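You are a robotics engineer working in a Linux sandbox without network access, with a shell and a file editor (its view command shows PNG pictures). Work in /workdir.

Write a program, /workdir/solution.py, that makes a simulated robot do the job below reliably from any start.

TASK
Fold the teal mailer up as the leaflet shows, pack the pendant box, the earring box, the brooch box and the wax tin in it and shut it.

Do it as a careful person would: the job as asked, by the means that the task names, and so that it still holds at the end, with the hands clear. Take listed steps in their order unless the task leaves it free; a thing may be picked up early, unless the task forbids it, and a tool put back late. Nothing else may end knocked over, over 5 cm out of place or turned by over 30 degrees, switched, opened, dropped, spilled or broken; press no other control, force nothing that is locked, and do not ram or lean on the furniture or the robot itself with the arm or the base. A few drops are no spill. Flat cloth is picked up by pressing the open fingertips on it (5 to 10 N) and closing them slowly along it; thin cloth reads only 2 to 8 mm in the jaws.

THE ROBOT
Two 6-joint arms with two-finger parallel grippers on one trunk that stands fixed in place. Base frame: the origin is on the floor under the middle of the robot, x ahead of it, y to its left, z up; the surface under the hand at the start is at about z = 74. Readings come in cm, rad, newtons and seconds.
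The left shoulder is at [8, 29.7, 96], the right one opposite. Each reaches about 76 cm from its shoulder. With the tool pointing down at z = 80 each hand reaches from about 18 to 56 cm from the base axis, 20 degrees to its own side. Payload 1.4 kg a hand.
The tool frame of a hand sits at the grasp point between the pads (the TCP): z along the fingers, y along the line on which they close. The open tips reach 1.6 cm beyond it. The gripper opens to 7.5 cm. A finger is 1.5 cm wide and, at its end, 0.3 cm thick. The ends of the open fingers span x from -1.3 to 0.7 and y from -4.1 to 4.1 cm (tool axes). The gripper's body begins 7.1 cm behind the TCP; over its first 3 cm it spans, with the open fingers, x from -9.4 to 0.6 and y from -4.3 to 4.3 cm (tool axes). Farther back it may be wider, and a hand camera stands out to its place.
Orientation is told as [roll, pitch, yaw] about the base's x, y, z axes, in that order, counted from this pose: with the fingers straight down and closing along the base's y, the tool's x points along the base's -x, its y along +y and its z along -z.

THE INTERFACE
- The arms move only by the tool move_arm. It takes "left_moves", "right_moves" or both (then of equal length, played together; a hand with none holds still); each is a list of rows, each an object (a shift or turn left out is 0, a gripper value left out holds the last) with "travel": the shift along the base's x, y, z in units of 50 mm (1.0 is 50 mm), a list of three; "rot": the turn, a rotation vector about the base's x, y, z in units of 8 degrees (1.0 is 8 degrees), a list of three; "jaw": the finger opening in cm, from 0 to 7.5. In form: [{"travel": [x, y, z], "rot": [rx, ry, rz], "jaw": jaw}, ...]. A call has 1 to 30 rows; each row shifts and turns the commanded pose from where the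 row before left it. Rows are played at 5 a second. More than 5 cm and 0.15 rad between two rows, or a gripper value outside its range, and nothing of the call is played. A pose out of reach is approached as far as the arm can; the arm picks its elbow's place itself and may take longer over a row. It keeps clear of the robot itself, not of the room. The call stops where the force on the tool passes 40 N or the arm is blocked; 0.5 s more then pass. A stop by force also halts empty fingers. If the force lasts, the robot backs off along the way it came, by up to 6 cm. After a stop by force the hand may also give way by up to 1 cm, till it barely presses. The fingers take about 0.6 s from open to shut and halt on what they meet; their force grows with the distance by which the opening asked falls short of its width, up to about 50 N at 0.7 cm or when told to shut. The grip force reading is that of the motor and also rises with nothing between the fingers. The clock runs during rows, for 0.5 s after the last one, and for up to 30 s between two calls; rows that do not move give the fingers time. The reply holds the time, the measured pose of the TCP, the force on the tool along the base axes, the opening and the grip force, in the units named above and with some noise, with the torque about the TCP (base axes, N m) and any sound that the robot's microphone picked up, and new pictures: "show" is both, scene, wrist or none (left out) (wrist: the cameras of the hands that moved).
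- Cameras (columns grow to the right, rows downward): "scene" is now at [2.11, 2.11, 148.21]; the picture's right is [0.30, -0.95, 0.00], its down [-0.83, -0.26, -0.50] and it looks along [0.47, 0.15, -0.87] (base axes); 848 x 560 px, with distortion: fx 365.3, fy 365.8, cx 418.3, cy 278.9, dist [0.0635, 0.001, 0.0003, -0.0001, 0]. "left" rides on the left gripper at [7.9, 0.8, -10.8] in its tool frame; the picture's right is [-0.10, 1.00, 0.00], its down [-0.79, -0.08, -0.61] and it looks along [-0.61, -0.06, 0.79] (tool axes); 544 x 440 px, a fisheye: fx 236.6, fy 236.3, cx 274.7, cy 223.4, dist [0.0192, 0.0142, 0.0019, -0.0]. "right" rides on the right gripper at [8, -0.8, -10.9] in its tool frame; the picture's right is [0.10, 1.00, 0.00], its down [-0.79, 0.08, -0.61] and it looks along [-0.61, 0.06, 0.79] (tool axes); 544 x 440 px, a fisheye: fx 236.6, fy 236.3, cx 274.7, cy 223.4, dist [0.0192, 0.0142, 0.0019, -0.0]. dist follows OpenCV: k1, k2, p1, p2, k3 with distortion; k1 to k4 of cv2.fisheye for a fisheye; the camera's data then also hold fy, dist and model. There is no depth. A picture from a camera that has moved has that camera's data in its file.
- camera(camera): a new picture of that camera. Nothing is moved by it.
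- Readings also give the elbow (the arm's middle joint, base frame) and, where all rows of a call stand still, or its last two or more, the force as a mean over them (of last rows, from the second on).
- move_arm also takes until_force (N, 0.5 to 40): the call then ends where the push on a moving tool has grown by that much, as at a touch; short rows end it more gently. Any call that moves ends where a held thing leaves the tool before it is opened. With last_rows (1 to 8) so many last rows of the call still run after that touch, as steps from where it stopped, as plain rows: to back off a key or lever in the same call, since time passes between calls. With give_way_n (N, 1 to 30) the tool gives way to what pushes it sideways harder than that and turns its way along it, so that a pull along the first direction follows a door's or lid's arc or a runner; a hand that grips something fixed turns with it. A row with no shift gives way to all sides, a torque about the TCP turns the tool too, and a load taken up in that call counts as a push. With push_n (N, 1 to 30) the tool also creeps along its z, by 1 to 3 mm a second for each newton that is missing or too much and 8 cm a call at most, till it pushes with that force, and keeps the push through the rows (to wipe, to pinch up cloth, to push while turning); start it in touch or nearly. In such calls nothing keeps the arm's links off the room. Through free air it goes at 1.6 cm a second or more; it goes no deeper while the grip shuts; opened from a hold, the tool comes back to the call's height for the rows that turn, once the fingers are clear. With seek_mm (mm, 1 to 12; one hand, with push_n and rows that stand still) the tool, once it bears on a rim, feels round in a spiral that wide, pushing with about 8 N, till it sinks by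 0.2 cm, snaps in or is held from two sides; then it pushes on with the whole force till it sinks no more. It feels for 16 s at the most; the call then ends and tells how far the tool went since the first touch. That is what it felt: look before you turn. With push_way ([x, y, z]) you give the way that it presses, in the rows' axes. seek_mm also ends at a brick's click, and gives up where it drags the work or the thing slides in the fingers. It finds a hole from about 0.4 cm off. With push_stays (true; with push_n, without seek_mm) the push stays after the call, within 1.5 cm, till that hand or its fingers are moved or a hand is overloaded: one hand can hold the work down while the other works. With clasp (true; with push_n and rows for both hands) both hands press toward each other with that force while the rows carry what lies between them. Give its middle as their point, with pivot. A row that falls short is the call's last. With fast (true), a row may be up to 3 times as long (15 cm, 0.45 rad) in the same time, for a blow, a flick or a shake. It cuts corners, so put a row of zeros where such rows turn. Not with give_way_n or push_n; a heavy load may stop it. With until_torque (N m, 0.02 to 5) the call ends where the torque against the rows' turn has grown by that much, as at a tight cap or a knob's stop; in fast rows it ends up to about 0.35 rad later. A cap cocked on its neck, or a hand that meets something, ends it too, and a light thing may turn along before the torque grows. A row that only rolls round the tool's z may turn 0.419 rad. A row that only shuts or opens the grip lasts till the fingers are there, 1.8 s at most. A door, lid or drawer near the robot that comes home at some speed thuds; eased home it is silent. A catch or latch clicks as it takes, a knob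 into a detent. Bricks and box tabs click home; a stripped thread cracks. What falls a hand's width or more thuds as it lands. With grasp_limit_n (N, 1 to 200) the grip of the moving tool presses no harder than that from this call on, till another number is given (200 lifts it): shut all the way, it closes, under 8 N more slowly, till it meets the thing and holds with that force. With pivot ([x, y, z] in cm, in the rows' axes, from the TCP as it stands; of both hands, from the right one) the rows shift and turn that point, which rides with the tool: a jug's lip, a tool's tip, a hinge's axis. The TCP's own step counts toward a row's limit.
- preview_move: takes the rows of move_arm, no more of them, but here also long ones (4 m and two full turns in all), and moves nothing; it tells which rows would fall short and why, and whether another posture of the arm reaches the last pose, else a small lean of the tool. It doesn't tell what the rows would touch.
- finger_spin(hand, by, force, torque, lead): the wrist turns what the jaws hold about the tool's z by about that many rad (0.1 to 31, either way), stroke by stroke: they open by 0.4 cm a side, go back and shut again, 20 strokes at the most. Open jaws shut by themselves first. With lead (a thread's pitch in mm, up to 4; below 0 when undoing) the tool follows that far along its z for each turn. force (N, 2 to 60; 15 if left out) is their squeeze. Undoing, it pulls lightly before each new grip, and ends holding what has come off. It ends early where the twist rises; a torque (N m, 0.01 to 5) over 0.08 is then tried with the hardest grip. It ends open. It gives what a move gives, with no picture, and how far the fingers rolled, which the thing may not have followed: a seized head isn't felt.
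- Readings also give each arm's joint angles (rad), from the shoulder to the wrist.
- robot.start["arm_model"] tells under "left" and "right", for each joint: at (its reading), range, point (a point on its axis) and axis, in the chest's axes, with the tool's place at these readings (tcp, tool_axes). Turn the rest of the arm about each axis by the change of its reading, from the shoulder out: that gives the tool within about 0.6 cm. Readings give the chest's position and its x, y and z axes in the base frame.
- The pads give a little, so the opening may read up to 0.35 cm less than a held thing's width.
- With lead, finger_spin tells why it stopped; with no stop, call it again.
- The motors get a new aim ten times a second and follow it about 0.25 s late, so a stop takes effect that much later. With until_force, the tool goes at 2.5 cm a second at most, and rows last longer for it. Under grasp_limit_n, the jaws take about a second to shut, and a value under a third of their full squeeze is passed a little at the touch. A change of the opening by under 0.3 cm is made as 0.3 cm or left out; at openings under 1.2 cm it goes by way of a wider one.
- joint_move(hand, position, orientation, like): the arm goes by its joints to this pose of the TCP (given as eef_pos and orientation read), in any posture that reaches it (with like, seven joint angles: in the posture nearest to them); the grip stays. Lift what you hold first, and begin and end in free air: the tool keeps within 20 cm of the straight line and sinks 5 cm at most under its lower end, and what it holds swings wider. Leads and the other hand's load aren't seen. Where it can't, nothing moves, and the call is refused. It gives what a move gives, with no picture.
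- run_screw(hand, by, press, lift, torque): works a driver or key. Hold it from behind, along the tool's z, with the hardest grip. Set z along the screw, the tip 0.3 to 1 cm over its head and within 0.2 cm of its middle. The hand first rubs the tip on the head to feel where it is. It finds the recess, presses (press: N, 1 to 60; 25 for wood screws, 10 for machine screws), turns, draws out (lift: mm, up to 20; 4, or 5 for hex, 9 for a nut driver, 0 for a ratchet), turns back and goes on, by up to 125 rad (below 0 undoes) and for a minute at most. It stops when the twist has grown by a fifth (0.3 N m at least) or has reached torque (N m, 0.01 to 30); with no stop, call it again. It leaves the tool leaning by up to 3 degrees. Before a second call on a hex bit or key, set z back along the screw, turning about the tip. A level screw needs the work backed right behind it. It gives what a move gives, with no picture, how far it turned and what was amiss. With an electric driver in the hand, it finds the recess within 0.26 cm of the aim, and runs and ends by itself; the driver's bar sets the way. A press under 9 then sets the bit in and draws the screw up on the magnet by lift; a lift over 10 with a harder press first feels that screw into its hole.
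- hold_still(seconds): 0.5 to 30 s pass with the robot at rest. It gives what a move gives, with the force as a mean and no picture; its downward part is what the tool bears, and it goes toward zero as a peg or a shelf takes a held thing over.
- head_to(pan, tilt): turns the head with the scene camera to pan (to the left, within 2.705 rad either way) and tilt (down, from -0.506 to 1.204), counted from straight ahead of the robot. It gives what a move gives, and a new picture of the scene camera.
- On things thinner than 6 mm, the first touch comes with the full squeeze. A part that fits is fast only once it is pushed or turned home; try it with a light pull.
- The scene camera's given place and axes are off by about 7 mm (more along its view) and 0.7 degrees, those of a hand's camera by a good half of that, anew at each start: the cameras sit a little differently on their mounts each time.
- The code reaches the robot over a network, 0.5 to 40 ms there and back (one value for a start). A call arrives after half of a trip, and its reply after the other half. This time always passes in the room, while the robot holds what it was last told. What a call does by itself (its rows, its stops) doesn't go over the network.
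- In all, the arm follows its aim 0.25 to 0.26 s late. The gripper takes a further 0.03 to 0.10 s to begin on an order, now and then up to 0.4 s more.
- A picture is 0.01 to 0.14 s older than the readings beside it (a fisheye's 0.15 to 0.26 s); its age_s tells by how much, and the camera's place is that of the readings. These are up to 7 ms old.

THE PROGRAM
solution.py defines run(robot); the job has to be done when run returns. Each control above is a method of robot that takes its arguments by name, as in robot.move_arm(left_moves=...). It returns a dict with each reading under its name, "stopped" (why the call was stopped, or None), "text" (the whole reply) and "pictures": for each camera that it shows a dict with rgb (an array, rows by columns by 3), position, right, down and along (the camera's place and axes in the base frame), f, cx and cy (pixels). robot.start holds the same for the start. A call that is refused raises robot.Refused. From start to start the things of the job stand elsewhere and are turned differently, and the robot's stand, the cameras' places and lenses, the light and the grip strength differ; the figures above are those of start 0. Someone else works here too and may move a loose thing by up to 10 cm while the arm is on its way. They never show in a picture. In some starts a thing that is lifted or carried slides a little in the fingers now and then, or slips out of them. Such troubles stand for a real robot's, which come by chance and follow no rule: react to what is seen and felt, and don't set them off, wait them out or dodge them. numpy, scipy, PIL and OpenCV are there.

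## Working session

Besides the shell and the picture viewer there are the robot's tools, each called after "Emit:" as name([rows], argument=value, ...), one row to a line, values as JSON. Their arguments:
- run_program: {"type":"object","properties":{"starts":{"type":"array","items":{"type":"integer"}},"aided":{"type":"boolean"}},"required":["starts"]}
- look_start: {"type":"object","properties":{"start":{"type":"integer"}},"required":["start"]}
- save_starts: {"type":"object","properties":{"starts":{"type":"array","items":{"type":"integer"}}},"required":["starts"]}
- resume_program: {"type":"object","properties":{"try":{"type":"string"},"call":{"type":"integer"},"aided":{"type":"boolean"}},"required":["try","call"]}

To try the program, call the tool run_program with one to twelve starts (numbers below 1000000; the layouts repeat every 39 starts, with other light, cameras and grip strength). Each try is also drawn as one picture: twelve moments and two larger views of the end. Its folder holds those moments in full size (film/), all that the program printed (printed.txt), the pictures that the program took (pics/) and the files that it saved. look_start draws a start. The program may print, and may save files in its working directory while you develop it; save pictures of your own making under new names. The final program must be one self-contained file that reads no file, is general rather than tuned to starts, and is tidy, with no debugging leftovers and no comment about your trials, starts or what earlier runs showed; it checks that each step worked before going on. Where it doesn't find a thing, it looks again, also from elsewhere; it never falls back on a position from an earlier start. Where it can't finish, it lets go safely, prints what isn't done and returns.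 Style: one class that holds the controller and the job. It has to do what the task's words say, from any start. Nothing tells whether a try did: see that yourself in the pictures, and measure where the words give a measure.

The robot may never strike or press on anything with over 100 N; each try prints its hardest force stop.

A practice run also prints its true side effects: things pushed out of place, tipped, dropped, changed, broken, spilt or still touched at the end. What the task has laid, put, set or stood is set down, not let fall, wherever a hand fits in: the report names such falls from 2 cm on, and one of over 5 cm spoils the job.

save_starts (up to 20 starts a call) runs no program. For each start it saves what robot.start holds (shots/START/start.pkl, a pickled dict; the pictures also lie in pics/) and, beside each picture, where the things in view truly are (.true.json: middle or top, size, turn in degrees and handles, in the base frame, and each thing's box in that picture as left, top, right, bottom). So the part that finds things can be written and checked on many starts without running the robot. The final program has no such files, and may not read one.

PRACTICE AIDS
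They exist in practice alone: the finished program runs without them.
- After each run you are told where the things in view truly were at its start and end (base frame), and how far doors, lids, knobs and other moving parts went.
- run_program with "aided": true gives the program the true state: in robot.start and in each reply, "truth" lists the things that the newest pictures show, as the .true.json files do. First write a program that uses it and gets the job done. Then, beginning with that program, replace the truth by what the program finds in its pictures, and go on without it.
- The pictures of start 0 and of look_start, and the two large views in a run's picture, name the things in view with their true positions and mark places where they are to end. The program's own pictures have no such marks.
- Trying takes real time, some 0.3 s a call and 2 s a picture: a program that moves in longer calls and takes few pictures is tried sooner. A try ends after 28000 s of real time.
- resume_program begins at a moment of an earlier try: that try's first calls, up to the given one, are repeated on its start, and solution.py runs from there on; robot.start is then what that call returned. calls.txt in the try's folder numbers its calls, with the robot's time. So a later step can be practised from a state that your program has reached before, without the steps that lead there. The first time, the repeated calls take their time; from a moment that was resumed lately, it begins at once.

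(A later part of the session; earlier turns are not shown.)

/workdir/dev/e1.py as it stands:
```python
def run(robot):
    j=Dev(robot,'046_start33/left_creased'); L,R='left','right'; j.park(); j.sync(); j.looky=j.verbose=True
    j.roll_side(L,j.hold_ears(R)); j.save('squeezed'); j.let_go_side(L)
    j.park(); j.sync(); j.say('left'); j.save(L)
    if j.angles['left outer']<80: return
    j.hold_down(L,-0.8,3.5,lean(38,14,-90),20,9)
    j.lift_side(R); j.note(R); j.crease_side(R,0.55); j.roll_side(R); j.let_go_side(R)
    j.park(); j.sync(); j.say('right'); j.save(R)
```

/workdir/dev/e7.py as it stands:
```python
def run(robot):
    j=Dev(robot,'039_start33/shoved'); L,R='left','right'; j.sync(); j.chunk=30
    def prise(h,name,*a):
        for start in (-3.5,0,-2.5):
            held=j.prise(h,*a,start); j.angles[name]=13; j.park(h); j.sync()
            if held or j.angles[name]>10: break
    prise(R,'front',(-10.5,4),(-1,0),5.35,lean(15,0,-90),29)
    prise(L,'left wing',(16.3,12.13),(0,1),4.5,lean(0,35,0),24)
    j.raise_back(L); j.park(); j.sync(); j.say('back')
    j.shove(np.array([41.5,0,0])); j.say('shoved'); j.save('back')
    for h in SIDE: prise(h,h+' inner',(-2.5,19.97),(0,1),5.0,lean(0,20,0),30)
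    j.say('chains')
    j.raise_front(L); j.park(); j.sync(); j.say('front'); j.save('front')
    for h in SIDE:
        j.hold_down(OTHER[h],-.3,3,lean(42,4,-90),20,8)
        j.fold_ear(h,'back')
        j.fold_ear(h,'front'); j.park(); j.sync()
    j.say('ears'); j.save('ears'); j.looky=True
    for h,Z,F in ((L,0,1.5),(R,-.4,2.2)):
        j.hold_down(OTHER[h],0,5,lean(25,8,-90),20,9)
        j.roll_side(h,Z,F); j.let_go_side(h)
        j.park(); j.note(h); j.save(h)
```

```bash
cd /workdir/dev; ls; wc -l p[0-9]_*.py devtail.py e1.py e7.py; cat p1_head.py
```

```text
cam.py
d.sh
devtail.py
dry.py
e1.py
e2.py
e3.py
e4.py
e5.py
e6.py
e7.py
e8.py
e9.py
geo.py
job.py
kin.py
lib0.py
mk.sh
p1_head.py
p2_arm.py
p3_cal.py
p5_move.py
p6_fold.py
sheet.py
t1.py
vis0.py
vis1.py
  197 p1_head.py
  222 p2_arm.py
  175 p3_cal.py
   82 p5_move.py
  180 p6_fold.py
   90 devtail.py
    8 e1.py
   22 e7.py
  976 total
"""Folds the teal mailer up, packs the four things in it and shuts it.

Lengths are in cm and angles in degrees, joint angles in rad. The mailer's frame has its origin
on the table under the middle of the floor panel, u toward the lid and v to the left. Strokes
are written for the left hand and mirrored for the right one.
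"""
import re
from itertools import product

import cv2
import numpy as np
from scipy.optimize import least_squares
from scipy.spatial import cKDTree
from scipy.spatial.transform import Rotation

TABLE = 74.0
CARD = 0.3
SIDE = {'left': 1, 'right': -1}
OTHER = {'left': 'right', 'right': 'left'}
JOINTS = [0, 1, 3, 4, 5, 6]
DOWN = np.diag([-1.0, 1.0, -1.0])       # the tool's axes with the fingers straight down
TIP = np.array([0.2, 0.0, 1.6])         # between the fingertips, in the tool's frame
FREE = np.zeros(6)                      # a push: force, and torque about the TCP
STIFFNESS = np.array([15000, 25000, 14000, 1400, 1400, 670])     # of the joints, in N cm per rad
PLATE = np.array([(16.5, y, z) for y in range(-40, 41, 2) for z in (81.5, 84, 87)])     # the robot's own front edge

# The mailer's left half: name -> (parent, hinge runs along, hinge's place, outline when flat).
CUT = {
    'floor': (None, None, 0, [(-5.15, 8.83), (5.15, 8.83)]),
    'front': ('floor', 'v', -5.15, [(-9.4, 0), (-9.55, 0.55), (-9.95, 0.95), (-10.5, 1.1), (-10.5, 8.5), (-5.15, 8.5)]),
    'back': ('floor', 'v', 5.15, [(5.15, 8.5), (10.47, 8.5)]),
    'lid': ('back', 'v', 10.47, [(10.47, 7.72), (20.43, 7.72)]),
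    'tuck': ('lid', 'v', 20.43, [(20.43, 7.27), (23.2, 7.27), (24.1, 7.0), (24.8, 6.3), (25.1, 5.3)]),
    'front ear': ('front', 'u', 8.5, [(-10.37, 8.5), (-10.13, 10.85), (-8.7, 13.2), (-5.8, 13.2), (-5.5, 12.9), (-5.5, 8.5)]),
    'back ear': ('back', 'u', 8.5, [(5.5, 8.5), (5.5, 12.9), (5.8, 13.2), (8.7, 13.2), (10.13, 10.85), (10.37, 8.5)]),
    'outer': ('floor', 'u', 8.83, [(-5.28, 8.83), (-5.28, 14.14), (5.28, 14.14), (5.28, 8.83)]),
    'top': ('outer', 'u', 14.14, [(-4.97, 14.14), (-4.93, 14.81), (4.93, 14.81), (4.97, 14.14)]),
    'inner': ('top', 'u', 14.81, [(-4.93, 14.81), (-4.63, 19.97), (4.63, 19.97), (4.93, 14.81)]),
    'wing': ('lid', 'u', 7.72, [(10.7, 7.72), (10.75, 8.4), (11.5, 9.4), (12.3, 10.3), (13.1, 11.05), (14.1, 11.7),
                                (15.2, 12.13), (18.3, 12.13), (19.85, 7.72)]),
}


class Trouble(Exception):
    """A step did not work and cannot be mended."""


def spin(vector):
    """The rotation matrix of a rotation vector in rad."""
    angle = np.linalg.norm(vector)
    if angle < 1e-12:
        return np.eye(3)
    x, y, z = np.asarray(vector) / angle
    k = np.array([[0, -z, y], [z, 0, -x], [-y, x, 0]])
    return np.eye(3) + np.sin(angle) * k + (1 - np.cos(angle)) * k @ k


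def rx(a):
    return spin([np.radians(a), 0, 0])


def ry(a):
    return spin([0, np.radians(a), 0])


def rz(a):
    return spin([0, 0, np.radians(a)])


def cos(a):
    return np.cos(np.radians(a))


def sin(a):
    return np.sin(np.radians(a))


def turn_between(start, end):
    return Rotation.from_matrix(end @ start.T).as_rotvec()


def upright(matrix):
    """The rotation nearest to a matrix of rounded figures."""
    u, _, vt = np.linalg.svd(matrix)
    return u @ vt


def lean(out=0, ahead=0, turn=0):
    """The left hand's axes: turned about its fingers, then with the wrist toward the robot, then outward."""
    return rx(-out) @ ry(-ahead) @ rz(turn) @ DOWN


def lowest(axes, y=0):
    """The lowest point of a fingertip in the tool's frame, for the left hand with these axes."""
    return TIP - np.array([0.5, 0.15, 0]) * np.clip(10 * axes[2], -1, 1) + [0, y, 0]


def make_panels():
    """All panels: name -> (parent, point on the hinge, axis that folds it up, anticlockwise outline)."""
    panels = {}
    for name, (parent, along, place, half) in CUT.items():
        half = np.array(half, float)
        if along == 'u':
            shapes = {f'{hand} {name}': (parent if parent in panels else f'{hand} {parent}', [0, s * place, CARD / 2],
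                                         [s, 0, 0], half * [1, s]) for hand, s in SIDE.items()}
        else:
            whole = np.vstack([half, (half[half[:, 1] > 0] * [1, -1])[::-1]])
            shapes = {name: (parent, [place, 0, CARD / 2], [0, -np.sign(place), 0], whole)}
        for key, (parent, point, axis, outline) in shapes.items():
            if cv2.contourArea(outline.astype(np.float32), oriented=True) < 0:
                outline = outline[::-1]
            panels[key] = (parent, np.array(point, float), np.array(axis, float), outline)
    return panels


PANELS = make_panels()


def make_edges():
    """Points along the card's cut edges and creases: panel, place when flat, outward normal, whether cut."""
    names, points, normals = [], [], []
    for name, (_, _, _, outline) in PANELS.items():
        for a, b in zip(outline, np.roll(outline, -1, 0)):
            length = np.linalg.norm(b - a)
            count = int(length / 0.5)
            for k in range(count):
                names.append(name)
                points.append(a + (b - a) * (k + 0.5) / count)
                normals.append([(b - a)[1] / length, -(b - a)[0] / length])
    cut = [all(cv2.pointPolygonTest(p[3].astype(np.float32), tuple(point + 0.5 * np.array(normal)), False) < 0
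               for p in PANELS.values()) for point, normal in zip(points, normals)]
    flat = np.zeros((len(names), 1))
    return np.array(names), np.hstack([points, flat]), np.hstack([normals, flat]), np.array(cut)


EDGE_PANEL, EDGE_POINT, EDGE_NORMAL, EDGE_CUT = make_edges()


def fold(angles):
    """Every panel's rotation and shift from its flat place, for the given crease angles."""
    poses = {None: (np.eye(3), np.zeros(3))}
    for name, (parent, point, axis, _) in PANELS.items():
        rot, shift = poses[parent]
        turn = spin(axis * np.radians(angles.get(name, 0)))
        poses[name] = (rot @ turn, shift + rot @ (point - turn @ point))
    return poses


def frame(place):
    """Rotation and origin of a frame on the table, given as x, y and turn."""
    return rz(place[2]), np.array([place[0], place[1], TABLE])


def project(picture, points, eye=None):
    """Pixels of points in the base frame, seen from eye (place and axes) or from the picture's own."""
    place, axes = eye or picture['eye']
    local = (np.asarray(points, float) - place) @ axes
    x, y, z = local[..., 0], local[..., 1], local[..., 2]
    k = picture['dist']
    if picture['model'] == 'fisheye':
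        r = np.hypot(x, y)
        t = np.arctan2(r, z)
        scale = t * (1 + t**2 * (k[0] + t**2 * (k[1] + t**2 * (k[2] + t**2 * k[3])))) / np.maximum(r, 1e-9)
        a, b = x * scale, y * scale
    else:
        x, y = x / z, y / z
        r2 = x * x + y * y
        scale = 1 + r2 * (k[0] + r2 * (k[1] + r2 * k[4]))
        a = x * scale + 2 * k[2] * x * y + k[3] * (r2 + 2 * x * x)
        b = y * scale + k[2] * (r2 + 2 * y * y) + 2 * k[3] * x * y
    return np.stack([picture['cx'] + picture['f'] * a, picture['cy'] + picture['fy'] * b], -1)


def sample(image, pixels):
    pixels = pixels.astype(np.float32)
    return cv2.remap(image, pixels[..., 0], pixels[..., 1], cv2.INTER_LINEAR)


def card_points(angles):
    """The points along all the card's edges in the mailer's frame, for the given crease angles."""
    points = EDGE_POINT + [0, 0, CARD / 2]
    for name, (rot, shift) in fold(angles).items():
        points[EDGE_PANEL == name] = points[EDGE_PANEL == name] @ rot.T + shift
    return points


def grazes(pose, points, margin):
    """Whether a hand in this pose comes that near to any of the points."""
    x, y, z = ((points - pose[0]) @ pose[1]).T
    depth = TIP[2] - z
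    wide = np.where(depth > 7, 4.5, (pose[2] or 0) / 2 + 0.25 + 0.25 * depth)
    hand = ((depth > -margin) & (depth < 26) & (x < 0.7 + margin) & (np.abs(y) < wide + margin)
            & (-x < np.minimum(0.3 + 1.2 * depth, 9.5) + margin))
    camera = np.linalg.norm([x - 8, y, z + 11], axis=0) < 2.5 + margin
    return (hand | camera | (np.linalg.norm([x + 4.4, y, z + 20], axis=0) < 8.5 + margin)).any()
```

```bash
cd /workdir/dev; cat p2_arm.py
```

```text
class Job:
    def __init__(self, robot):
        self.robot = robot
        self.reading = robot.start
        self.arm = {hand: self.arm_model(hand) for hand in SIDE}
        self.flaws = {hand: np.zeros(15) for hand in SIDE}      # joint zeros, shoulder shift, camera mount
        self.scene_flaws = np.zeros(6)
        self.aim, self.joints, self.push = {}, {}, {}
        for hand in SIDE:
            self.take_aim(hand)
        self.place = None                                       # the mailer's x, y and turn
        self.angles = dict.fromkeys(list(PANELS)[1:], 0.0)
        self.things = {}                                        # name -> x, y and turn
        self.load = None                                        # the thing being carried
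        self.leaflet = np.zeros((0, 3))                         # points along its foot

    # ---- the arms ----

    def arm_model(self, hand):
        start = self.robot.start
        model = start['arm_model'][hand]
        chest, axes = np.array(start['chest position']), np.array(start['chest axes']).T
        axis = np.array(model['axis'])[JOINTS] @ axes.T
        return {'at': np.array(model['at'])[JOINTS], 'range': np.array(model['range'])[JOINTS],
                'point': np.array(model['point'])[JOINTS] @ axes.T + chest,
                'axis': axis / np.linalg.norm(axis, axis=1)[:, None],
                'tcp': axes @ model['tcp'] + chest, 'tool': upright(axes @ np.array(model['tool_axes']).T)}

    def forward(self, hand, q):
        """The TCP, the tool's axes and each joint's point and axis at these joint angles."""
        arm = self.arm[hand]
        rot, shift, points, axes = np.eye(3), np.zeros(3), [], []
        for point, axis, angle in zip(arm['point'], arm['axis'], q - arm['at']):
            points.append(rot @ point + shift)
            axes.append(rot @ axis)
            turn = spin(axis * angle)
            rot, shift = rot @ turn, shift + rot @ (point - turn @ point)
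        return rot @ arm['tcp'] + shift, rot @ arm['tool'], np.array(points), np.array(axes)

    def inverse(self, hand, tcp, rot, seed=None):
        """The joint readings that truly give this pose, and how far they stay from the joints' ends."""
        arm, flaws = self.arm[hand], self.flaws[hand]
        zeros, tcp = np.radians(flaws[:6]), tcp - flaws[6:9]
        if seed is None:
            away = tcp - arm['point'][0]
            q = np.array([np.arctan2(away[1], away[0]) * arm['axis'][0][2], 0.9, 1.5, 0.6, 1.57, 0])
            x = self.forward(hand, q)[1].T @ rot[:, 0]
            q[5] = np.arctan2(x[1], x[0]) * np.sign(arm['axis'][5] @ arm['tool'][:, 2])
        else:
            q = seed + zeros
        for _ in range(40):
            at, axes_at, points, axes = self.forward(hand, q)
            miss = np.r_[tcp - at, 20 * turn_between(axes_at, rot)]
            if np.linalg.norm(miss) < 0.005:
                break
            jacobian = np.vstack([np.cross(axes, at - points).T, 20 * axes.T])
            step = np.linalg.solve(jacobian.T @ jacobian + 0.3 * np.eye(6), jacobian.T @ miss)
            q = q + step * min(1, 0.5 / np.abs(step).max())
        q = q - zeros
        spare = min((q - arm['range'][:, 0]).min(), (arm['range'][:, 1] - q).min())
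        return q, spare if np.linalg.norm(miss) < 0.05 else -1.0

    def read_joints(self, hand):
        return np.array(self.reading[f'{hand}_joint angles'])[JOINTS]

    def read_pose(self, hand):
        rot = Rotation.from_euler('xyz', self.reading[f'{hand}_orientation']).as_matrix() @ DOWN
        return np.array(self.reading[f'{hand}_eef_pos'], float), rot

    def true_pose(self, hand, q, flaws=None):
        flaws = self.flaws[hand] if flaws is None else flaws
        tcp, rot, _, _ = self.forward(hand, q + np.radians(flaws[:6]))
        return tcp + flaws[6:9], rot

    def take_aim(self, hand):
        """After a stop, the arm is aimed at where it stands."""
        self.aim[hand], self.joints[hand], self.push[hand] = self.read_pose(hand), self.read_joints(hand), FREE

    def hand_pose(self, hand):
        """The TCP and the tool's axes as they truly are now."""
        q = self.read_joints(hand)
        tcp, rot = self.true_pose(hand, q)
        return tcp + self.read_pose(hand)[0] - self.forward(hand, q)[0], rot

    def play(self, paths, **options):
        """Plays lists of (joint angles, jaw, push), one for each hand that moves.

        The joints are springs, so a push is made by aiming them beyond their angles by its torque.
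        """
        length = max(len(path) for path in paths.values())
        for first in range(0, length, 30):
            moves = {}
            for hand, path in paths.items():
                rows = moves[f'{hand}_moves'] = []
                for k in range(first, min(first + 30, length)):
                    q, jaw, push = path[min(k, len(path) - 1)]
                    tcp, rot, points, axes = self.forward(hand, q)
                    torques = np.cross(axes, tcp - points) @ push[:3] + axes @ push[3:]
                    tcp, rot = self.forward(hand, q + torques / STIFFNESS)[:2]
                    rows.append({'travel': ((tcp - self.aim[hand][0]) / 5).tolist(),
                                 'rot': (np.degrees(turn_between(self.aim[hand][1], rot)) / 8).tolist()})
                    if jaw is not None:
                        rows[-1]['jaw'] = float(jaw)
                    self.aim[hand], self.joints[hand], self.push[hand] = (tcp, rot), q, push
            self.reading = self.robot.move_arm(**moves, **options)
            stopped = self.reading['stopped']
            if stopped and 'left the tool' in stopped and not self.load:
                # Only card has slid between the fingers: press again, and go on from that row.
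                first += int(re.search(r'row (\d+)', stopped)[1])
                for hand in SIDE:
                    path = paths.get(hand, [(self.joints[hand], None, self.push[hand])])
                    q, jaw, push = path[min(first, len(path)) - 1]
                    paths[hand] = [(q, jaw, k * push) for k in (0, 0.25, 0.5, 0.75, 1)] + path[first:]
                    self.aim[hand] = self.read_pose(hand)
                return self.play(paths, **options)
            if stopped or 'out of reach' in self.reading['text']:
                for hand in SIDE if stopped else paths:
                    self.take_aim(hand)
                raise Trouble(f'a move was cut short ({stopped or "out of reach"})')

    def line(self, hand, poses, step, start=None):
        """A path along straight lines through poses (TCP, axes, jaw, push), step cm a row."""
        q, _, push = start or (self.joints[hand], None, self.push[hand])
        tcp, rot = self.true_pose(hand, q)
        path = []
        for goal, axes, jaw, force in poses:
            turn = turn_between(rot, axes)
            begin, end = tcp + rot @ TIP, goal + axes @ TIP
            count = int(max(1, np.ceil(np.linalg.norm(end - begin) / step - 0.01),
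                            np.ceil(np.linalg.norm(turn) / 0.12 + np.linalg.norm((force - push)[:3]) / 4)))
            for k in np.arange(1, count + 1) / count:
                now = spin(turn * k) @ rot
                q, spare = self.inverse(hand, begin + (end - begin) * k - now @ TIP, now, q)
                if spare < 0:
                    raise Trouble(f'the {hand} hand cannot reach {np.round(end)}')
                path.append((q, jaw, push + (force - push) * k))
            tcp, rot, push = goal, axes, force
        return path

    def swing(self, hand, start, goal, height, jaw):
        """A path by the joints from one set of angles to another, with the fingertips kept that far over the table."""
        fine = [self.forward(hand, start + (goal - start) * k)[:2] for k in np.linspace(0, 1, 11)]
        count = 1 + int(10 * max(max(np.linalg.norm(b[0] - a[0]) / 3.5, np.linalg.norm(turn_between(a[1], b[1])) / 0.135)
                                 for a, b in zip(fine, fine[1:])))
        path = []
        for k in np.arange(1, count + 1) / count:
            q = start + (goal - start) * k
            tcp, rot = self.true_pose(hand, q)
            sag = TABLE + height - (tcp + rot @ TIP)[2]
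            if sag > 0.3:
                raised, spare = self.inverse(hand, tcp + [0, 0, sag], rot, q)
                q = raised if spare > 0 else q
            path.append((q, jaw, FREE))
        return path

    def to_base(self, hand, point, axes, jaw=None, force=(0, 0, 0), finger=TIP, place=None):
        """The pose that puts a point of the hand at a point of the mailer's frame, mirrored for the right hand."""
        mirror = np.diag([1.0, SIDE[hand], 1.0])
        rot, origin = frame(self.place if place is None else place)
        axes = rot @ mirror @ axes @ mirror
        arm, force = axes @ mirror @ finger, rot @ mirror @ force
        return origin + rot @ mirror @ point - arm, axes, jaw, np.r_[force, np.cross(arm, force)]

    def where(self, hand, finger=TIP):
        """Where a point of the hand is in the mailer's frame, mirrored for the right hand."""
        mirror = np.diag([1.0, SIDE[hand], 1.0])
        rot, origin = frame(self.place)
        tcp, axes = self.hand_pose(hand)
        return mirror @ rot.T @ (tcp + axes @ mirror @ finger - origin)

    def follow(self, hand, poses, step=1.0, **options):
        self.play({hand: self.line(hand, poses, step)}, **options)

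    def stroke(self, hand, stops, step=1.0, finger=TIP, **options):
        """Moves through stops (point, axes, and if need be jaw and force) of the mailer's frame."""
        self.follow(hand, [self.to_base(hand, *stop, finger=finger) for stop in stops], step, **options)

    def above(self, hand, tcp, rot, height):
        """The pose over this one with the fingertips that high, drawn toward the shoulder as far as its reach asks."""
        up = max(0, TABLE + height - (tcp + rot @ TIP)[2])
        home = (self.arm[hand]['point'][0] - tcp) * [1, 1, 0]
        for back in (0, 1, 2, 3.5, 5, 7, 10):
            over = tcp + [0, 0, up] + back * home / np.linalg.norm(home)
            q, spare = self.inverse(hand, over, rot)
            if spare > 0.02:
                return (over, rot, None, FREE), q
        raise Trouble(f'the {hand} hand cannot reach over {np.round(tcp)}')

    def travel(self, hand, pose, height=8.0):
        """Eases off, goes up to a free height, over to a pose and down to it."""
        here = self.true_pose(hand, self.joints[hand])
        eased = [(*here, None, FREE)] if self.push[hand].any() else []
        path = self.line(hand, eased + [self.above(hand, *here, height)[0]], 2.5)
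        path += self.swing(hand, path[-1][0], self.above(hand, *pose[:2], height)[1], height, pose[2])
        path += self.line(hand, [pose], 2.0, path[-1])
        self.play({hand: path})

    def reach(self, hand, point, axes, jaw=0, height=8.0, finger=TIP):
        self.travel(hand, self.to_base(hand, point, axes, jaw, finger=finger), height)

    def bear(self, hand, pressing, force):
        """Touches down gently and presses until the arm reads that force. Gives the push that does it."""
        push = force / 3
        self.follow(hand, [pressing(k * push) for k in (0, 0.3, 0.6, 0.6, 1)], 0.3)
        push += np.clip((force - self.reading[f'{hand}_force'][2]) / 1.3, -push, 0.6 * force)
        self.follow(hand, [pressing(push)])
        return push

    def hold_down(self, hand, u, v, axes, force, height=4.0):
        """Pins the card to the table with the shut fingertips."""
        finger = lowest(axes)
        self.reach(hand, [u, v, 1.2], axes, 0, height, finger)
        self.bear(hand, lambda push: self.to_base(hand, [u, v, CARD + 0.05], axes, 0, [0, 0, -push], finger), force)

    def park(self, *hands):
        """Takes the hands out of the way, to their own sides."""
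        for hand in hands or SIDE:
            self.travel(hand, (np.array([28, 34 * SIDE[hand], TABLE + 21]), DOWN, None, FREE), 12)

    def wait(self, seconds):
        self.reading = self.robot.hold_still(seconds=seconds)
```

```bash
cd /workdir/dev; cat p6_fold.py; cat devtail.py; cat e1.py; cat e7.py
```

```text
    # ---- folding ----

    def prise(self, hand, edge, out, length, axes, tilt, start=-3.5):
        """Bends a flat panel of that length up at its edge, so that a finger fits under it.

        One fingertip stands behind the crease and the other on the table beyond the edge. The jaws
        nip the edge and go on closing, while the hand rocks over the standing finger. Tells whether
        they held it to the end.
        """
        out = np.array([*out, 0.0])
        wide, gap = min(7.5, length + 2.3), length + 0.8

        def rock(angle, gap, reach, jaw, height=CARD - 0.05, force=(0, 0, 0)):
            finger = [0.2 - 0.5 * np.clip(10 * axes[2, 0], -1, 1), -np.sign(axes[:, 1] @ out) * gap / 2, 1.6]
            tilted = spin(np.cross(out, [0, 0, 1]) * np.radians(angle)) @ axes
            return self.to_base(hand, [*edge, height] - reach * out, tilted, jaw, force, finger)

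        self.travel(hand, rock(start, wide, wide - 0.5, wide, 1.3), 4)
        push = self.bear(hand, lambda push: rock(start, wide, wide - 0.5, wide, force=[0, 0, -push]), 23)
        force = [0, 0, -push - 1] - 4 * out
        self.follow(hand, [rock(start, wide - 0.7, wide - 0.6, length - 0.3, force=force)], 0.5, grasp_limit_n=7.5)
        poses = []
        for angle in np.linspace(max(0, start), tilt, 4):
            reach = length + gap * cos(angle) - np.sqrt(length**2 - (gap * sin(angle))**2)
            poses.append(rock(angle, gap, reach, None, force=force))
        self.follow(hand, poses, 0.45)
        self.wait(0.5)
        self.note(hand)
        held = self.reading[f'{hand}_finger_gap'] > length
        self.follow(hand, [rock(tilt, gap, reach, gap + 1.2, 0.6), rock(tilt / 2, gap, reach, gap + 1.2, 2.5)], 1)
        return held

    def note(self, hand):
        pass

    def sweep(self, hand, crease, behind, angles, finger=TIP, step=1.2):
        """Pushes a panel round its crease; behind gives the hand's stop for each angle."""
        self.stroke(hand, [behind(angle) for angle in angles], step, finger)

    def raise_back(self, hand):
        """Lifts the lid by its wing and folds the back wall far over, so that it stays upright."""
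        def behind(angle, v=None):
            v = v or np.interp(angle, [0, 10, 25], [8.7, 8.4, 6.5])
            flat = lean(np.interp(angle, [0, 15, 60, 120, 160], [65, 78, 78, 68, 55]), np.interp(angle, [0, 60, 140], [22, 16, 5]))
            axes = flat @ rz(np.interp(angle, [0, 20, 140], [0, 12, 100]))
            return [5.15 + 11.5 * cos(angle) + 0.15 * sin(angle), v, 0.25 + 11.5 * sin(angle)], axes

        other, finger = OTHER[hand], np.array([0.6, 3.75, 1.6])
        self.hold_down(other, 0, 6, lean(35, 0, -90), 20)
        self.reach(hand, *behind(0, 13.2), 7.5, 4, finger)
        self.sweep(hand, 'back', behind, [0, 5, 10, 17, 25, 40, 55, 70, 80], finger)
        self.sweep(hand, 'back', behind, [65, 50, 38], finger, 2)
        self.hold_down(other, -2, 11, lean(40, 10), 21, 3)
        self.sweep(hand, 'back', behind, [50, 65, 80, 95, 110, 125, 140, 148, 154], finger)
        self.wait(5)
        self.sweep(hand, 'back', behind, [140, 125, 110, 95, 76], finger, 1.5)
        self.angles['back'] = 82
        self.stroke(hand, [behind(76, 15)], 2, finger)

    def raise_front(self, hand):
        """Gets under the front wall's edge and folds the wall far over, so that it stays upright."""
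        def pressed(angle, force=3.3):
            reach = np.interp(angle, [0, 40, 90], [4.7, 4.5, 4.2])
            along, across = np.array([-cos(angle), 0, sin(angle)]), np.array([sin(angle), 0, cos(angle)])
            late = np.interp(angle, [20, 120], [0, 1])
            return ([-5.15, 2.5, 0.15] + reach * along - 0.3 * across, lean(12 + 10 * late, 29 + 19 * late, -90 - 15 * late),
                    0, force * across * np.interp(angle, [8, 30, 135, 145], [0, 1, 1, 1.8]))

        axes = pressed(0)[1]
        self.hold_down(OTHER[hand], 0.9, 2.8, lean(43, 8, -90), 23)
        self.reach(hand, [-11.5, 2.5, 1.2], axes, 0, 4)
        self.stroke(hand, [([-11, 2.5, 0.5], axes), ([-10.2, 2.5, 0.5], axes)], 0.7)
        self.sweep(hand, 'front', pressed, [8, 20, 35, 50, 65, 80, 95, 110, 125, 135, 145], step=0.8)
        self.wait(5)
        self.sweep(hand, 'front', lambda angle: pressed(angle, 0), [130, 110, 90, 70], step=1.2)
        self.angles['front'] = 82
        self.stroke(hand, [(pressed(70)[0] + [-1, 0, 3], pressed(70)[1])], 2)

    def fold_ear(self, hand, wall):
        """Folds an ear far in, so that it stays inside the side wall. A low push spares the wall's own crease."""
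        ear, sign = f'{hand} {wall} ear', 1 if wall == 'back' else -1
        rot, shift = fold(self.angles)[wall]

        def pressed(angle, force=1.1, reach=None):
            reach = reach or np.interp(angle, [0, 60], [4.0, 3.7])
            along, across = np.array([0, cos(angle), sin(angle)]), np.array([0, -sin(angle), cos(angle)])
            late = np.interp(angle, [30, 120], [0, 1])
            axes = lean(45, 27 - 10 * late, -108 - 12 * late) if wall == 'back' else lean(42, 0, -90 + 20 * late)
            low = np.interp(angle, [60, 135], [1.6, 1.0])
            return (rot @ ([sign * (5.15 + low), 8.5, 0.15] + reach * along - 0.3 * across) + shift, axes,
                    0, force * rot @ across * np.interp(angle, [0, 20], [0, 1]))

        self.reach(hand, *pressed(-15, 0, 7.5)[:3], 7)
        self.sweep(hand, ear, pressed, [-25, 0, 20, 40, 60, 80, 100, 120, 134], step=0.8)
        self.wait(5)
        self.sweep(hand, ear, lambda angle: pressed(angle, 0), [120, 100, 65])
        self.angles[ear] = 82
        self.stroke(hand, [(pressed(65)[0] + [0, 4, 2], pressed(65)[1])], 2)

    def hold_ears(self, hand):
        """Pins the mailer by the two ears of one side. Gives the poses that draw them together, which stands their walls up."""
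        def pressing(push, gap=5.0):
            return self.to_base(hand, [0, 9.2, 3.7 + 0.3 * gap], lean(45, 0, 90), gap, [0, 0, -push], [-1.3, 0, 0.5])

        tcp, *rest = pressing(0)
        self.travel(hand, (tcp + [0, 0, 1.2], *rest), 8)
        push = self.bear(hand, pressing, 18)
        return [pressing(push, gap) for gap in np.repeat([4.4, 3.8, 3.2, 2.7, 2.2], 2)]

    def lift_side(self, hand):
        """Gets under a side wall's raised edge and stands the wall up, so that it stays half raised."""
        def stop(v, z, out=40, force=0.0, ahead=30):
            return [-0.7, v, z], lean(out, ahead), 0, [0, -force, 0]

        self.reach(hand, *stop(21.3, 1.2, ahead=15)[:3], 7)
        self.stroke(hand, [stop(20.8, 0.45, ahead=15), stop(19.3, 0.45, ahead=15), stop(19.1, 1.8, 42, 0.2, 15),
                           stop(18.3, 4.0, 44, 0.4, 20), stop(16.5, 6.5, 44, 0.5), stop(14, 8.5, 42, 0.5),
                           stop(11, 9.6, 40, 0.5), stop(8, 9.7, 35, 0.5)], 0.8)
        self.wait(3)
        self.stroke(hand, [stop(12, 9.6), stop(16, 8.5), stop(18, 9.5)], 1.5)
        self.angles.update({f'{hand} outer': 46, f'{hand} inner': 11})

    def crease_side(self, hand, D=0.3, F=1.5, B=115):
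        """Breaks the crease at the outer wall's top, which the narrow strip beside it would otherwise leave straight."""
        def clamped(outer, inner, spare=D, jaw=0, force=0):
            along = np.array([0, cos(outer), sin(outer)])
            point = [-1.5, 8.83, 0.15] + 5.31 * along + spare * np.array([0, cos(inner), sin(inner)])
            return point, lean(90 - inner, 28), jaw, -force * along

        finger, outer = np.array([0.7, 0, 1.6]), self.angles[f'{hand} outer']
        self.stroke(hand, [clamped(outer, outer + 10, 7.5, 4), clamped(outer, outer + 10, 7, 4), clamped(outer, outer + 5, D, 4)], 1.0, finger)
        self.note(hand)
        self.stroke(hand, [clamped(outer, outer + 3)] * 2, 1, finger, grasp_limit_n=30)
        self.note(hand)
        for stage in ((36, 70), (25, 95), (14, B)):
            self.stroke(hand, [clamped(*stage, force=F)], 0.5, finger)
            self.note(hand)
        self.wait(5)
        self.stroke(hand, [clamped(30, B), clamped(45, B), clamped(58, B - 3)], 0.5, finger)
        self.wait(2)
        self.note(hand)
        self.stroke(hand, [clamped(45, 103), clamped(33, 95), clamped(33, 95, D, 2.5), clamped(33, 95, D, 2.5), clamped(33, 97, 7.5, 2.5)], 1.0, finger, grasp_limit_n=200)
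        self.angles.update({f'{hand} outer': 36, f'{hand} top': 60, f'{hand} inner': 3})
        self.note(hand)

    def roll_side(self, hand, draw=None, A=87):
        """One finger stands the outer wall up and backs it, while the other rolls the inner wall in until its tab clicks."""
        def backed(outer, out, gap, force, reach=4.3, down=0, jaw=None):
            along, across = np.array([0, cos(outer), sin(outer)]), np.array([0, -sin(outer), cos(outer)])
            return self.to_base(hand, [-0.9, 8.83, 0.15] + reach * along - 0.15 * across, lean(out, 33),
                                gap if jaw is None else jaw, force * across - [0, 0, down], [0.7, gap / 2, 1.6])

        self.travel(hand, backed(14, 55, 7.5, 0, 7.5), 11)
        self.follow(hand, [backed(20, 55, 7.5, 0, 4.6)], 1)
        self.follow(hand, [backed(outer, 55 + outer / 18, 7.5, np.interp(outer, [30, 87], [0, 1.4])) for outer in (30, 45, 60, 75, A)], 0.6)
        self.angles[f'{hand} outer'] = 87
        self.note(hand)
        self.follow(hand, [backed(A, 60, gap, 1.4) for gap in (7, 6.5, 6, 5.5)], 0.3)
        self.follow(hand, [backed(A, 45, 5.5, 1.2), backed(A, 33, 5.2, 1)], 0.3)
        self.angles.update({f'{hand} top': 60, f'{hand} inner': 15})
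        self.note(hand)
        if draw:
            self.follow(OTHER[hand], draw)
            self.angles.update(front=90, back=90)
            self.note(hand)
        self.follow(hand, [backed(A, *stop) for stop in ((22, 4.9, 0.8, 4.2, 1), (12, 4.6, 0.6, 4.0, 2), (3, 4.5, 0.5, 3.0, 3), (3, 4.4, 0.5, 2.0, 3),
                                                         (3, 4.2, 0.5, 1.0, 3), (3, 3.9, 0.5, 0.5, 3))], 0.3)
        self.note(hand)
        self.follow(hand, [backed(90, 1, gap, 0.8, 0.6, 0, 0) for gap in (3, 2.2, 1.5, 1, 1, 1, 1, 1)], 0.5, grasp_limit_n=25)
        self.note(hand)
        self.follow(hand, [backed(90, 0, 0.97, 0.8, 0.6, 0, 1.3)] * 4, grasp_limit_n=200)
        self.note(hand)
        self.follow(hand, [backed(90, 0, 0.97, 0.8, 0.6, 0, 0)] * 6, grasp_limit_n=50)
        self.note(hand)
        self.angles.update({f'{hand} {name}': 90 for name in ('outer', 'top', 'inner', 'front ear', 'back ear')})

    def let_go_side(self, hand):
        axes = lean(0, 33)
        self.stroke(hand, [([-0.5, 8.5, 1.0], axes, 2.6)] * 3 + [([-1.5, 8.5, 7.5], axes, 2.6)], 1.5, grasp_limit_n=200)

import pickle, time, traceback
np.set_printoptions(precision=2, suppress=True, linewidth=200)
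SHORT={'front wall':'front','back wall':'back','lid':'lid','tuck flap':'tuck'}
for _h in SIDE:
    for _a,_b in (('front ear',)*2,('back ear',)*2,('outer wall','outer'),('wall top','top'),('inner wall','inner'),('lid wing','wing')): SHORT[f'{_h} {_a}']=f'{_h} {_b}'
class Spy:
    def __init__(s,rb): s.rb=rb; s.start=rb.start; s.Refused=rb.Refused; s.n=0; s.T={}; s.fresh=set(); s.see(rb.start); s.log=[]
    def see(s,r):
        if 'truth' in r:
            s.fresh=set()
            for t in r['truth']:
                k=t['name'].replace('teal mailer ',''); k=SHORT.get(k,k); s.T[k]=t; s.fresh.add(k)
            if 'back' not in s.fresh and {'lid','teal mailer'}<=s.fresh:
                m=s.T['teal mailer']; d=rz(-m['yaw']-90)@np.subtract(s.T['lid']['centre'],m['centre']); l=s.T['lid']['now']
                s.T['back']=dict(now=round(np.degrees(np.arctan2(d[2],d[0]-5.15)-np.arctan2(4.98*sin(l),5.32+4.98*cos(l))),1),fake=1); s.fresh.add('back')
    def __getattr__(s,k):
        f=getattr(s.rb,k)
        def g(**kw):
            r=f(**kw); s.n+=1; s.see(r)
            if k!='preview_move':
                ex=[l[:150] for l in r['text'].split('\n') if l and not l.startswith(('stops so far','t:','left_','right_','chest','head','left joints','right joints'))] if k!='camera' else []
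                if ex or r['stopped']: print(f'  [{s.n}]',*(ex or [r['stopped']]),r['left_force'],r['right_force'])
            return r
        return g
class Dev(Job):
    KEEP=('arm','flaws','scene_flaws','aim','joints','place','angles')
    def __init__(s,robot,state=None):
        spy=Spy(robot); s.shots=[]
        if state:
            d=pickle.load(open('/workdir/runs/'+state+'.pkl','rb')); spy.n=d.pop('n'); s.push={h:FREE for h in SIDE}; s.things={}; s.load=None; s.leaflet=np.zeros((0,3)); s.__dict__.update(d); s.robot=spy; s.push={h:p if len(p)==6 else FREE for h,p in s.push.items()}
        else: Job.__init__(s,spy)
    def save(s,name):
        s.wait(0.5)
        d={k:v for k,v in s.__dict__.items() if k not in('robot','shots','fit')}; d['n']=s.robot.n
        d['reading']={k:v for k,v in s.reading.items() if k not in('pictures','truth')}
        pickle.dump(d,open(name+'.pkl','wb')); print('== saved',name,'call',s.robot.n,'t',s.reading['t'])
    def A(s,*names):
        T=s.robot.T; names=names or [k for k in PANELS if k in s.robot.fresh and abs(T[k].get('now',0))>0.6]
        return ' '.join(f"{k.replace('left ','L').replace('right ','R').replace(' ear','E')}={T[k]['now'] if k in s.robot.fresh else '?'}" for k in names if k in T)
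    def tplace(s):
        T=s.robot.T; m=T['teal mailer']; ang={k:T[k]['now'] for k in PANELS if k in T and 'now' in T[k]}; poses=fold(ang)
        A=[[0,0]];B=[m['centre'][:2]]
        C=s.__dict__.setdefault('CEN',{'front':(-7.82,0),'back':(7.81,0),'lid':(15.45,0),'tuck':(22.76,0),**{f'{h} {n}':(u,v*g) for h,g in SIDE.items() for n,u,v in(('outer',0,11.48),('top',0,14.47),('inner',0,17.4))}})
        for k,c in C.items():
            if k in s.robot.fresh and 'fake' not in T[k] and PANELS[k][0] in s.robot.fresh|{'floor'}: A.append((poses[k][0]@[*c,.15]+poses[k][1])[:2]); B.append(T[k]['centre'][:2])
        A=np.array(A);B=np.array(B); a=A-A.mean(0); b=B-B.mean(0)
        yaw=np.degrees(np.arctan2((a[:,0]*b[:,1]-a[:,1]*b[:,0]).sum(),(a*b).sum())) if len(A)>2 else m['yaw']+90
        return np.r_[m['centre'][:2],yaw]
    def say(s,tag,h=None,finger=TIP):
        o=f'{tag} [{s.robot.n}]'
        if h: o+=f" at {s.where(h,finger)} F {np.round(rz(-s.place[2])@s.reading[h+'_force']*[1,SIDE[h],1])} gap {s.reading[h+'_finger_gap']}"
        print(o,s.A(),'P',s.tplace().round(1) if 'teal mailer' in s.robot.T else '')
    def note(s,h):
        if s.__dict__.get('looky'): s.snap()
        T=s.robot.T; seen=s.__dict__.setdefault('seen',{})
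        ch=[k for k in PANELS if k in s.robot.fresh and 'now' in T[k] and abs(T[k]['now']-seen.get(k,0))>1.5]
        for k in ch: seen[k]=T[k]['now']
        o=OTHER[h]; hold=f" | hold {s.where(o).round(1)} {np.round(rz(-s.place[2])@s.reading[o+'_force']*[1,SIDE[o],1])}" if s.push[o].any() and s.__dict__.get('verbose') else ''
        m=T['teal mailer']; pl=(*m['centre'][:2],m['yaw']+90); old=s.__dict__.get('pl',(0,0,0)); pl=s.__dict__.update(pl=pl) or pl if np.abs(np.subtract(pl,old)*[1,1,.15]).max()>.25 else ()
        print(f"  [{s.robot.n}] {h[0]} {s.where(h).round(1)} g{s.reading[h+'_finger_gap']:.1f}/{s.reading[h+'_gripper_force']:.0f}",s.A(*ch) if ch else '',hold,*pl)
    def sync(s):
        s.snap()
        if 'off' not in s.__dict__: s.off=s.place-s.tplace()
        s.place=s.tplace()+s.off
        for k in s.angles:
            if k in s.robot.fresh: s.angles[k]=s.robot.T[k]['now']
    def shot(s,name,cam='scene'):
        p=s.snap(cam); q={k:v for k,v in p.items() if k not in('teal','wood','card')}
        pickle.dump(dict(pic=q,T={k:s.robot.T[k] for k in s.robot.fresh},place=s.place,angles=dict(s.angles),hands={h:s.hand_pose(h) for h in SIDE}),open(f'shot_{name}.pkl','wb')); return p
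    def sweep(s,h,crease,behind,angles,finger=TIP,step=1.2):
        n=s.__dict__.get('chunk',3)
        for i in range(0,len(angles),n):
            Job.sweep(s,h,crease,behind,angles[i:i+n],finger,step)
            if abs(angles[-1])>abs(angles[0]): s.note(h)
    def look(s,*a,**k):
        was=s.place.copy(); s.sync(); print('  look: expected',was.round(1),'is',s.place.round(1))
    def play(s,paths,**o):
        try: Job.play(s,paths,**o)
        finally:
            if s.__dict__.get('trace'):
                for h,p in paths.items():
                    t=s.forward(h,p[-1][0])[0]; print(f"   [{s.robot.n}] {h[0]} at {t.round(1)} err {(s.read_pose(h)[0]-t).round(2)} push {p[-1][2][:3].round(0)} F {s.reading[h+'_force']}")

def guarded(f):
    def run(robot):
        try: f(robot)
        except Trouble as e:
            tb=traceback.extract_tb(e.__traceback__); print('TROUBLE',str(e)[:90],' > '.join(f'{x.name}:{x.lineno}' for x in tb[1:]))
    return run
def run(robot):
    j=Dev(robot,'046_start33/left_creased'); L,R='left','right'; j.park(); j.sync(); j.looky=j.verbose=True
    j.roll_side(L,j.hold_ears(R)); j.save('squeezed'); j.let_go_side(L)
    j.park(); j.sync(); j.say('left'); j.save(L)
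    if j.angles['left outer']<80: return
    j.hold_down(L,-0.8,3.5,lean(38,14,-90),20,9)
    j.lift_side(R); j.note(R); j.crease_side(R,0.55); j.roll_side(R); j.let_go_side(R)
    j.park(); j.sync(); j.say('right'); j.save(R)
def run(robot):
    j=Dev(robot,'039_start33/shoved'); L,R='left','right'; j.sync(); j.chunk=30
    def prise(h,name,*a):
        for start in (-3.5,0,-2.5):
            held=j.prise(h,*a,start); j.angles[name]=13; j.park(h); j.sync()
            if held or j.angles[name]>10: break
    prise(R,'front',(-10.5,4),(-1,0),5.35,lean(15,0,-90),29)
    prise(L,'left wing',(16.3,12.13),(0,1),4.5,lean(0,35,0),24)
    j.raise_back(L); j.park(); j.sync(); j.say('back')
    j.shove(np.array([41.5,0,0])); j.say('shoved'); j.save('back')
    for h in SIDE: prise(h,h+' inner',(-2.5,19.97),(0,1),5.0,lean(0,20,0),30)
    j.say('chains')
    j.raise_front(L); j.park(); j.sync(); j.say('front'); j.save('front')
    for h in SIDE:
        j.hold_down(OTHER[h],-.3,3,lean(42,4,-90),20,8)
        j.fold_ear(h,'back')
        j.fold_ear(h,'front'); j.park(); j.sync()
    j.say('ears'); j.save('ears'); j.looky=True
    for h,Z,F in ((L,0,1.5),(R,-.4,2.2)):
        j.hold_down(OTHER[h],0,5,lean(25,8,-90),20,9)
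        j.roll_side(h,Z,F); j.let_go_side(h)
        j.park(); j.note(h); j.save(h)
```

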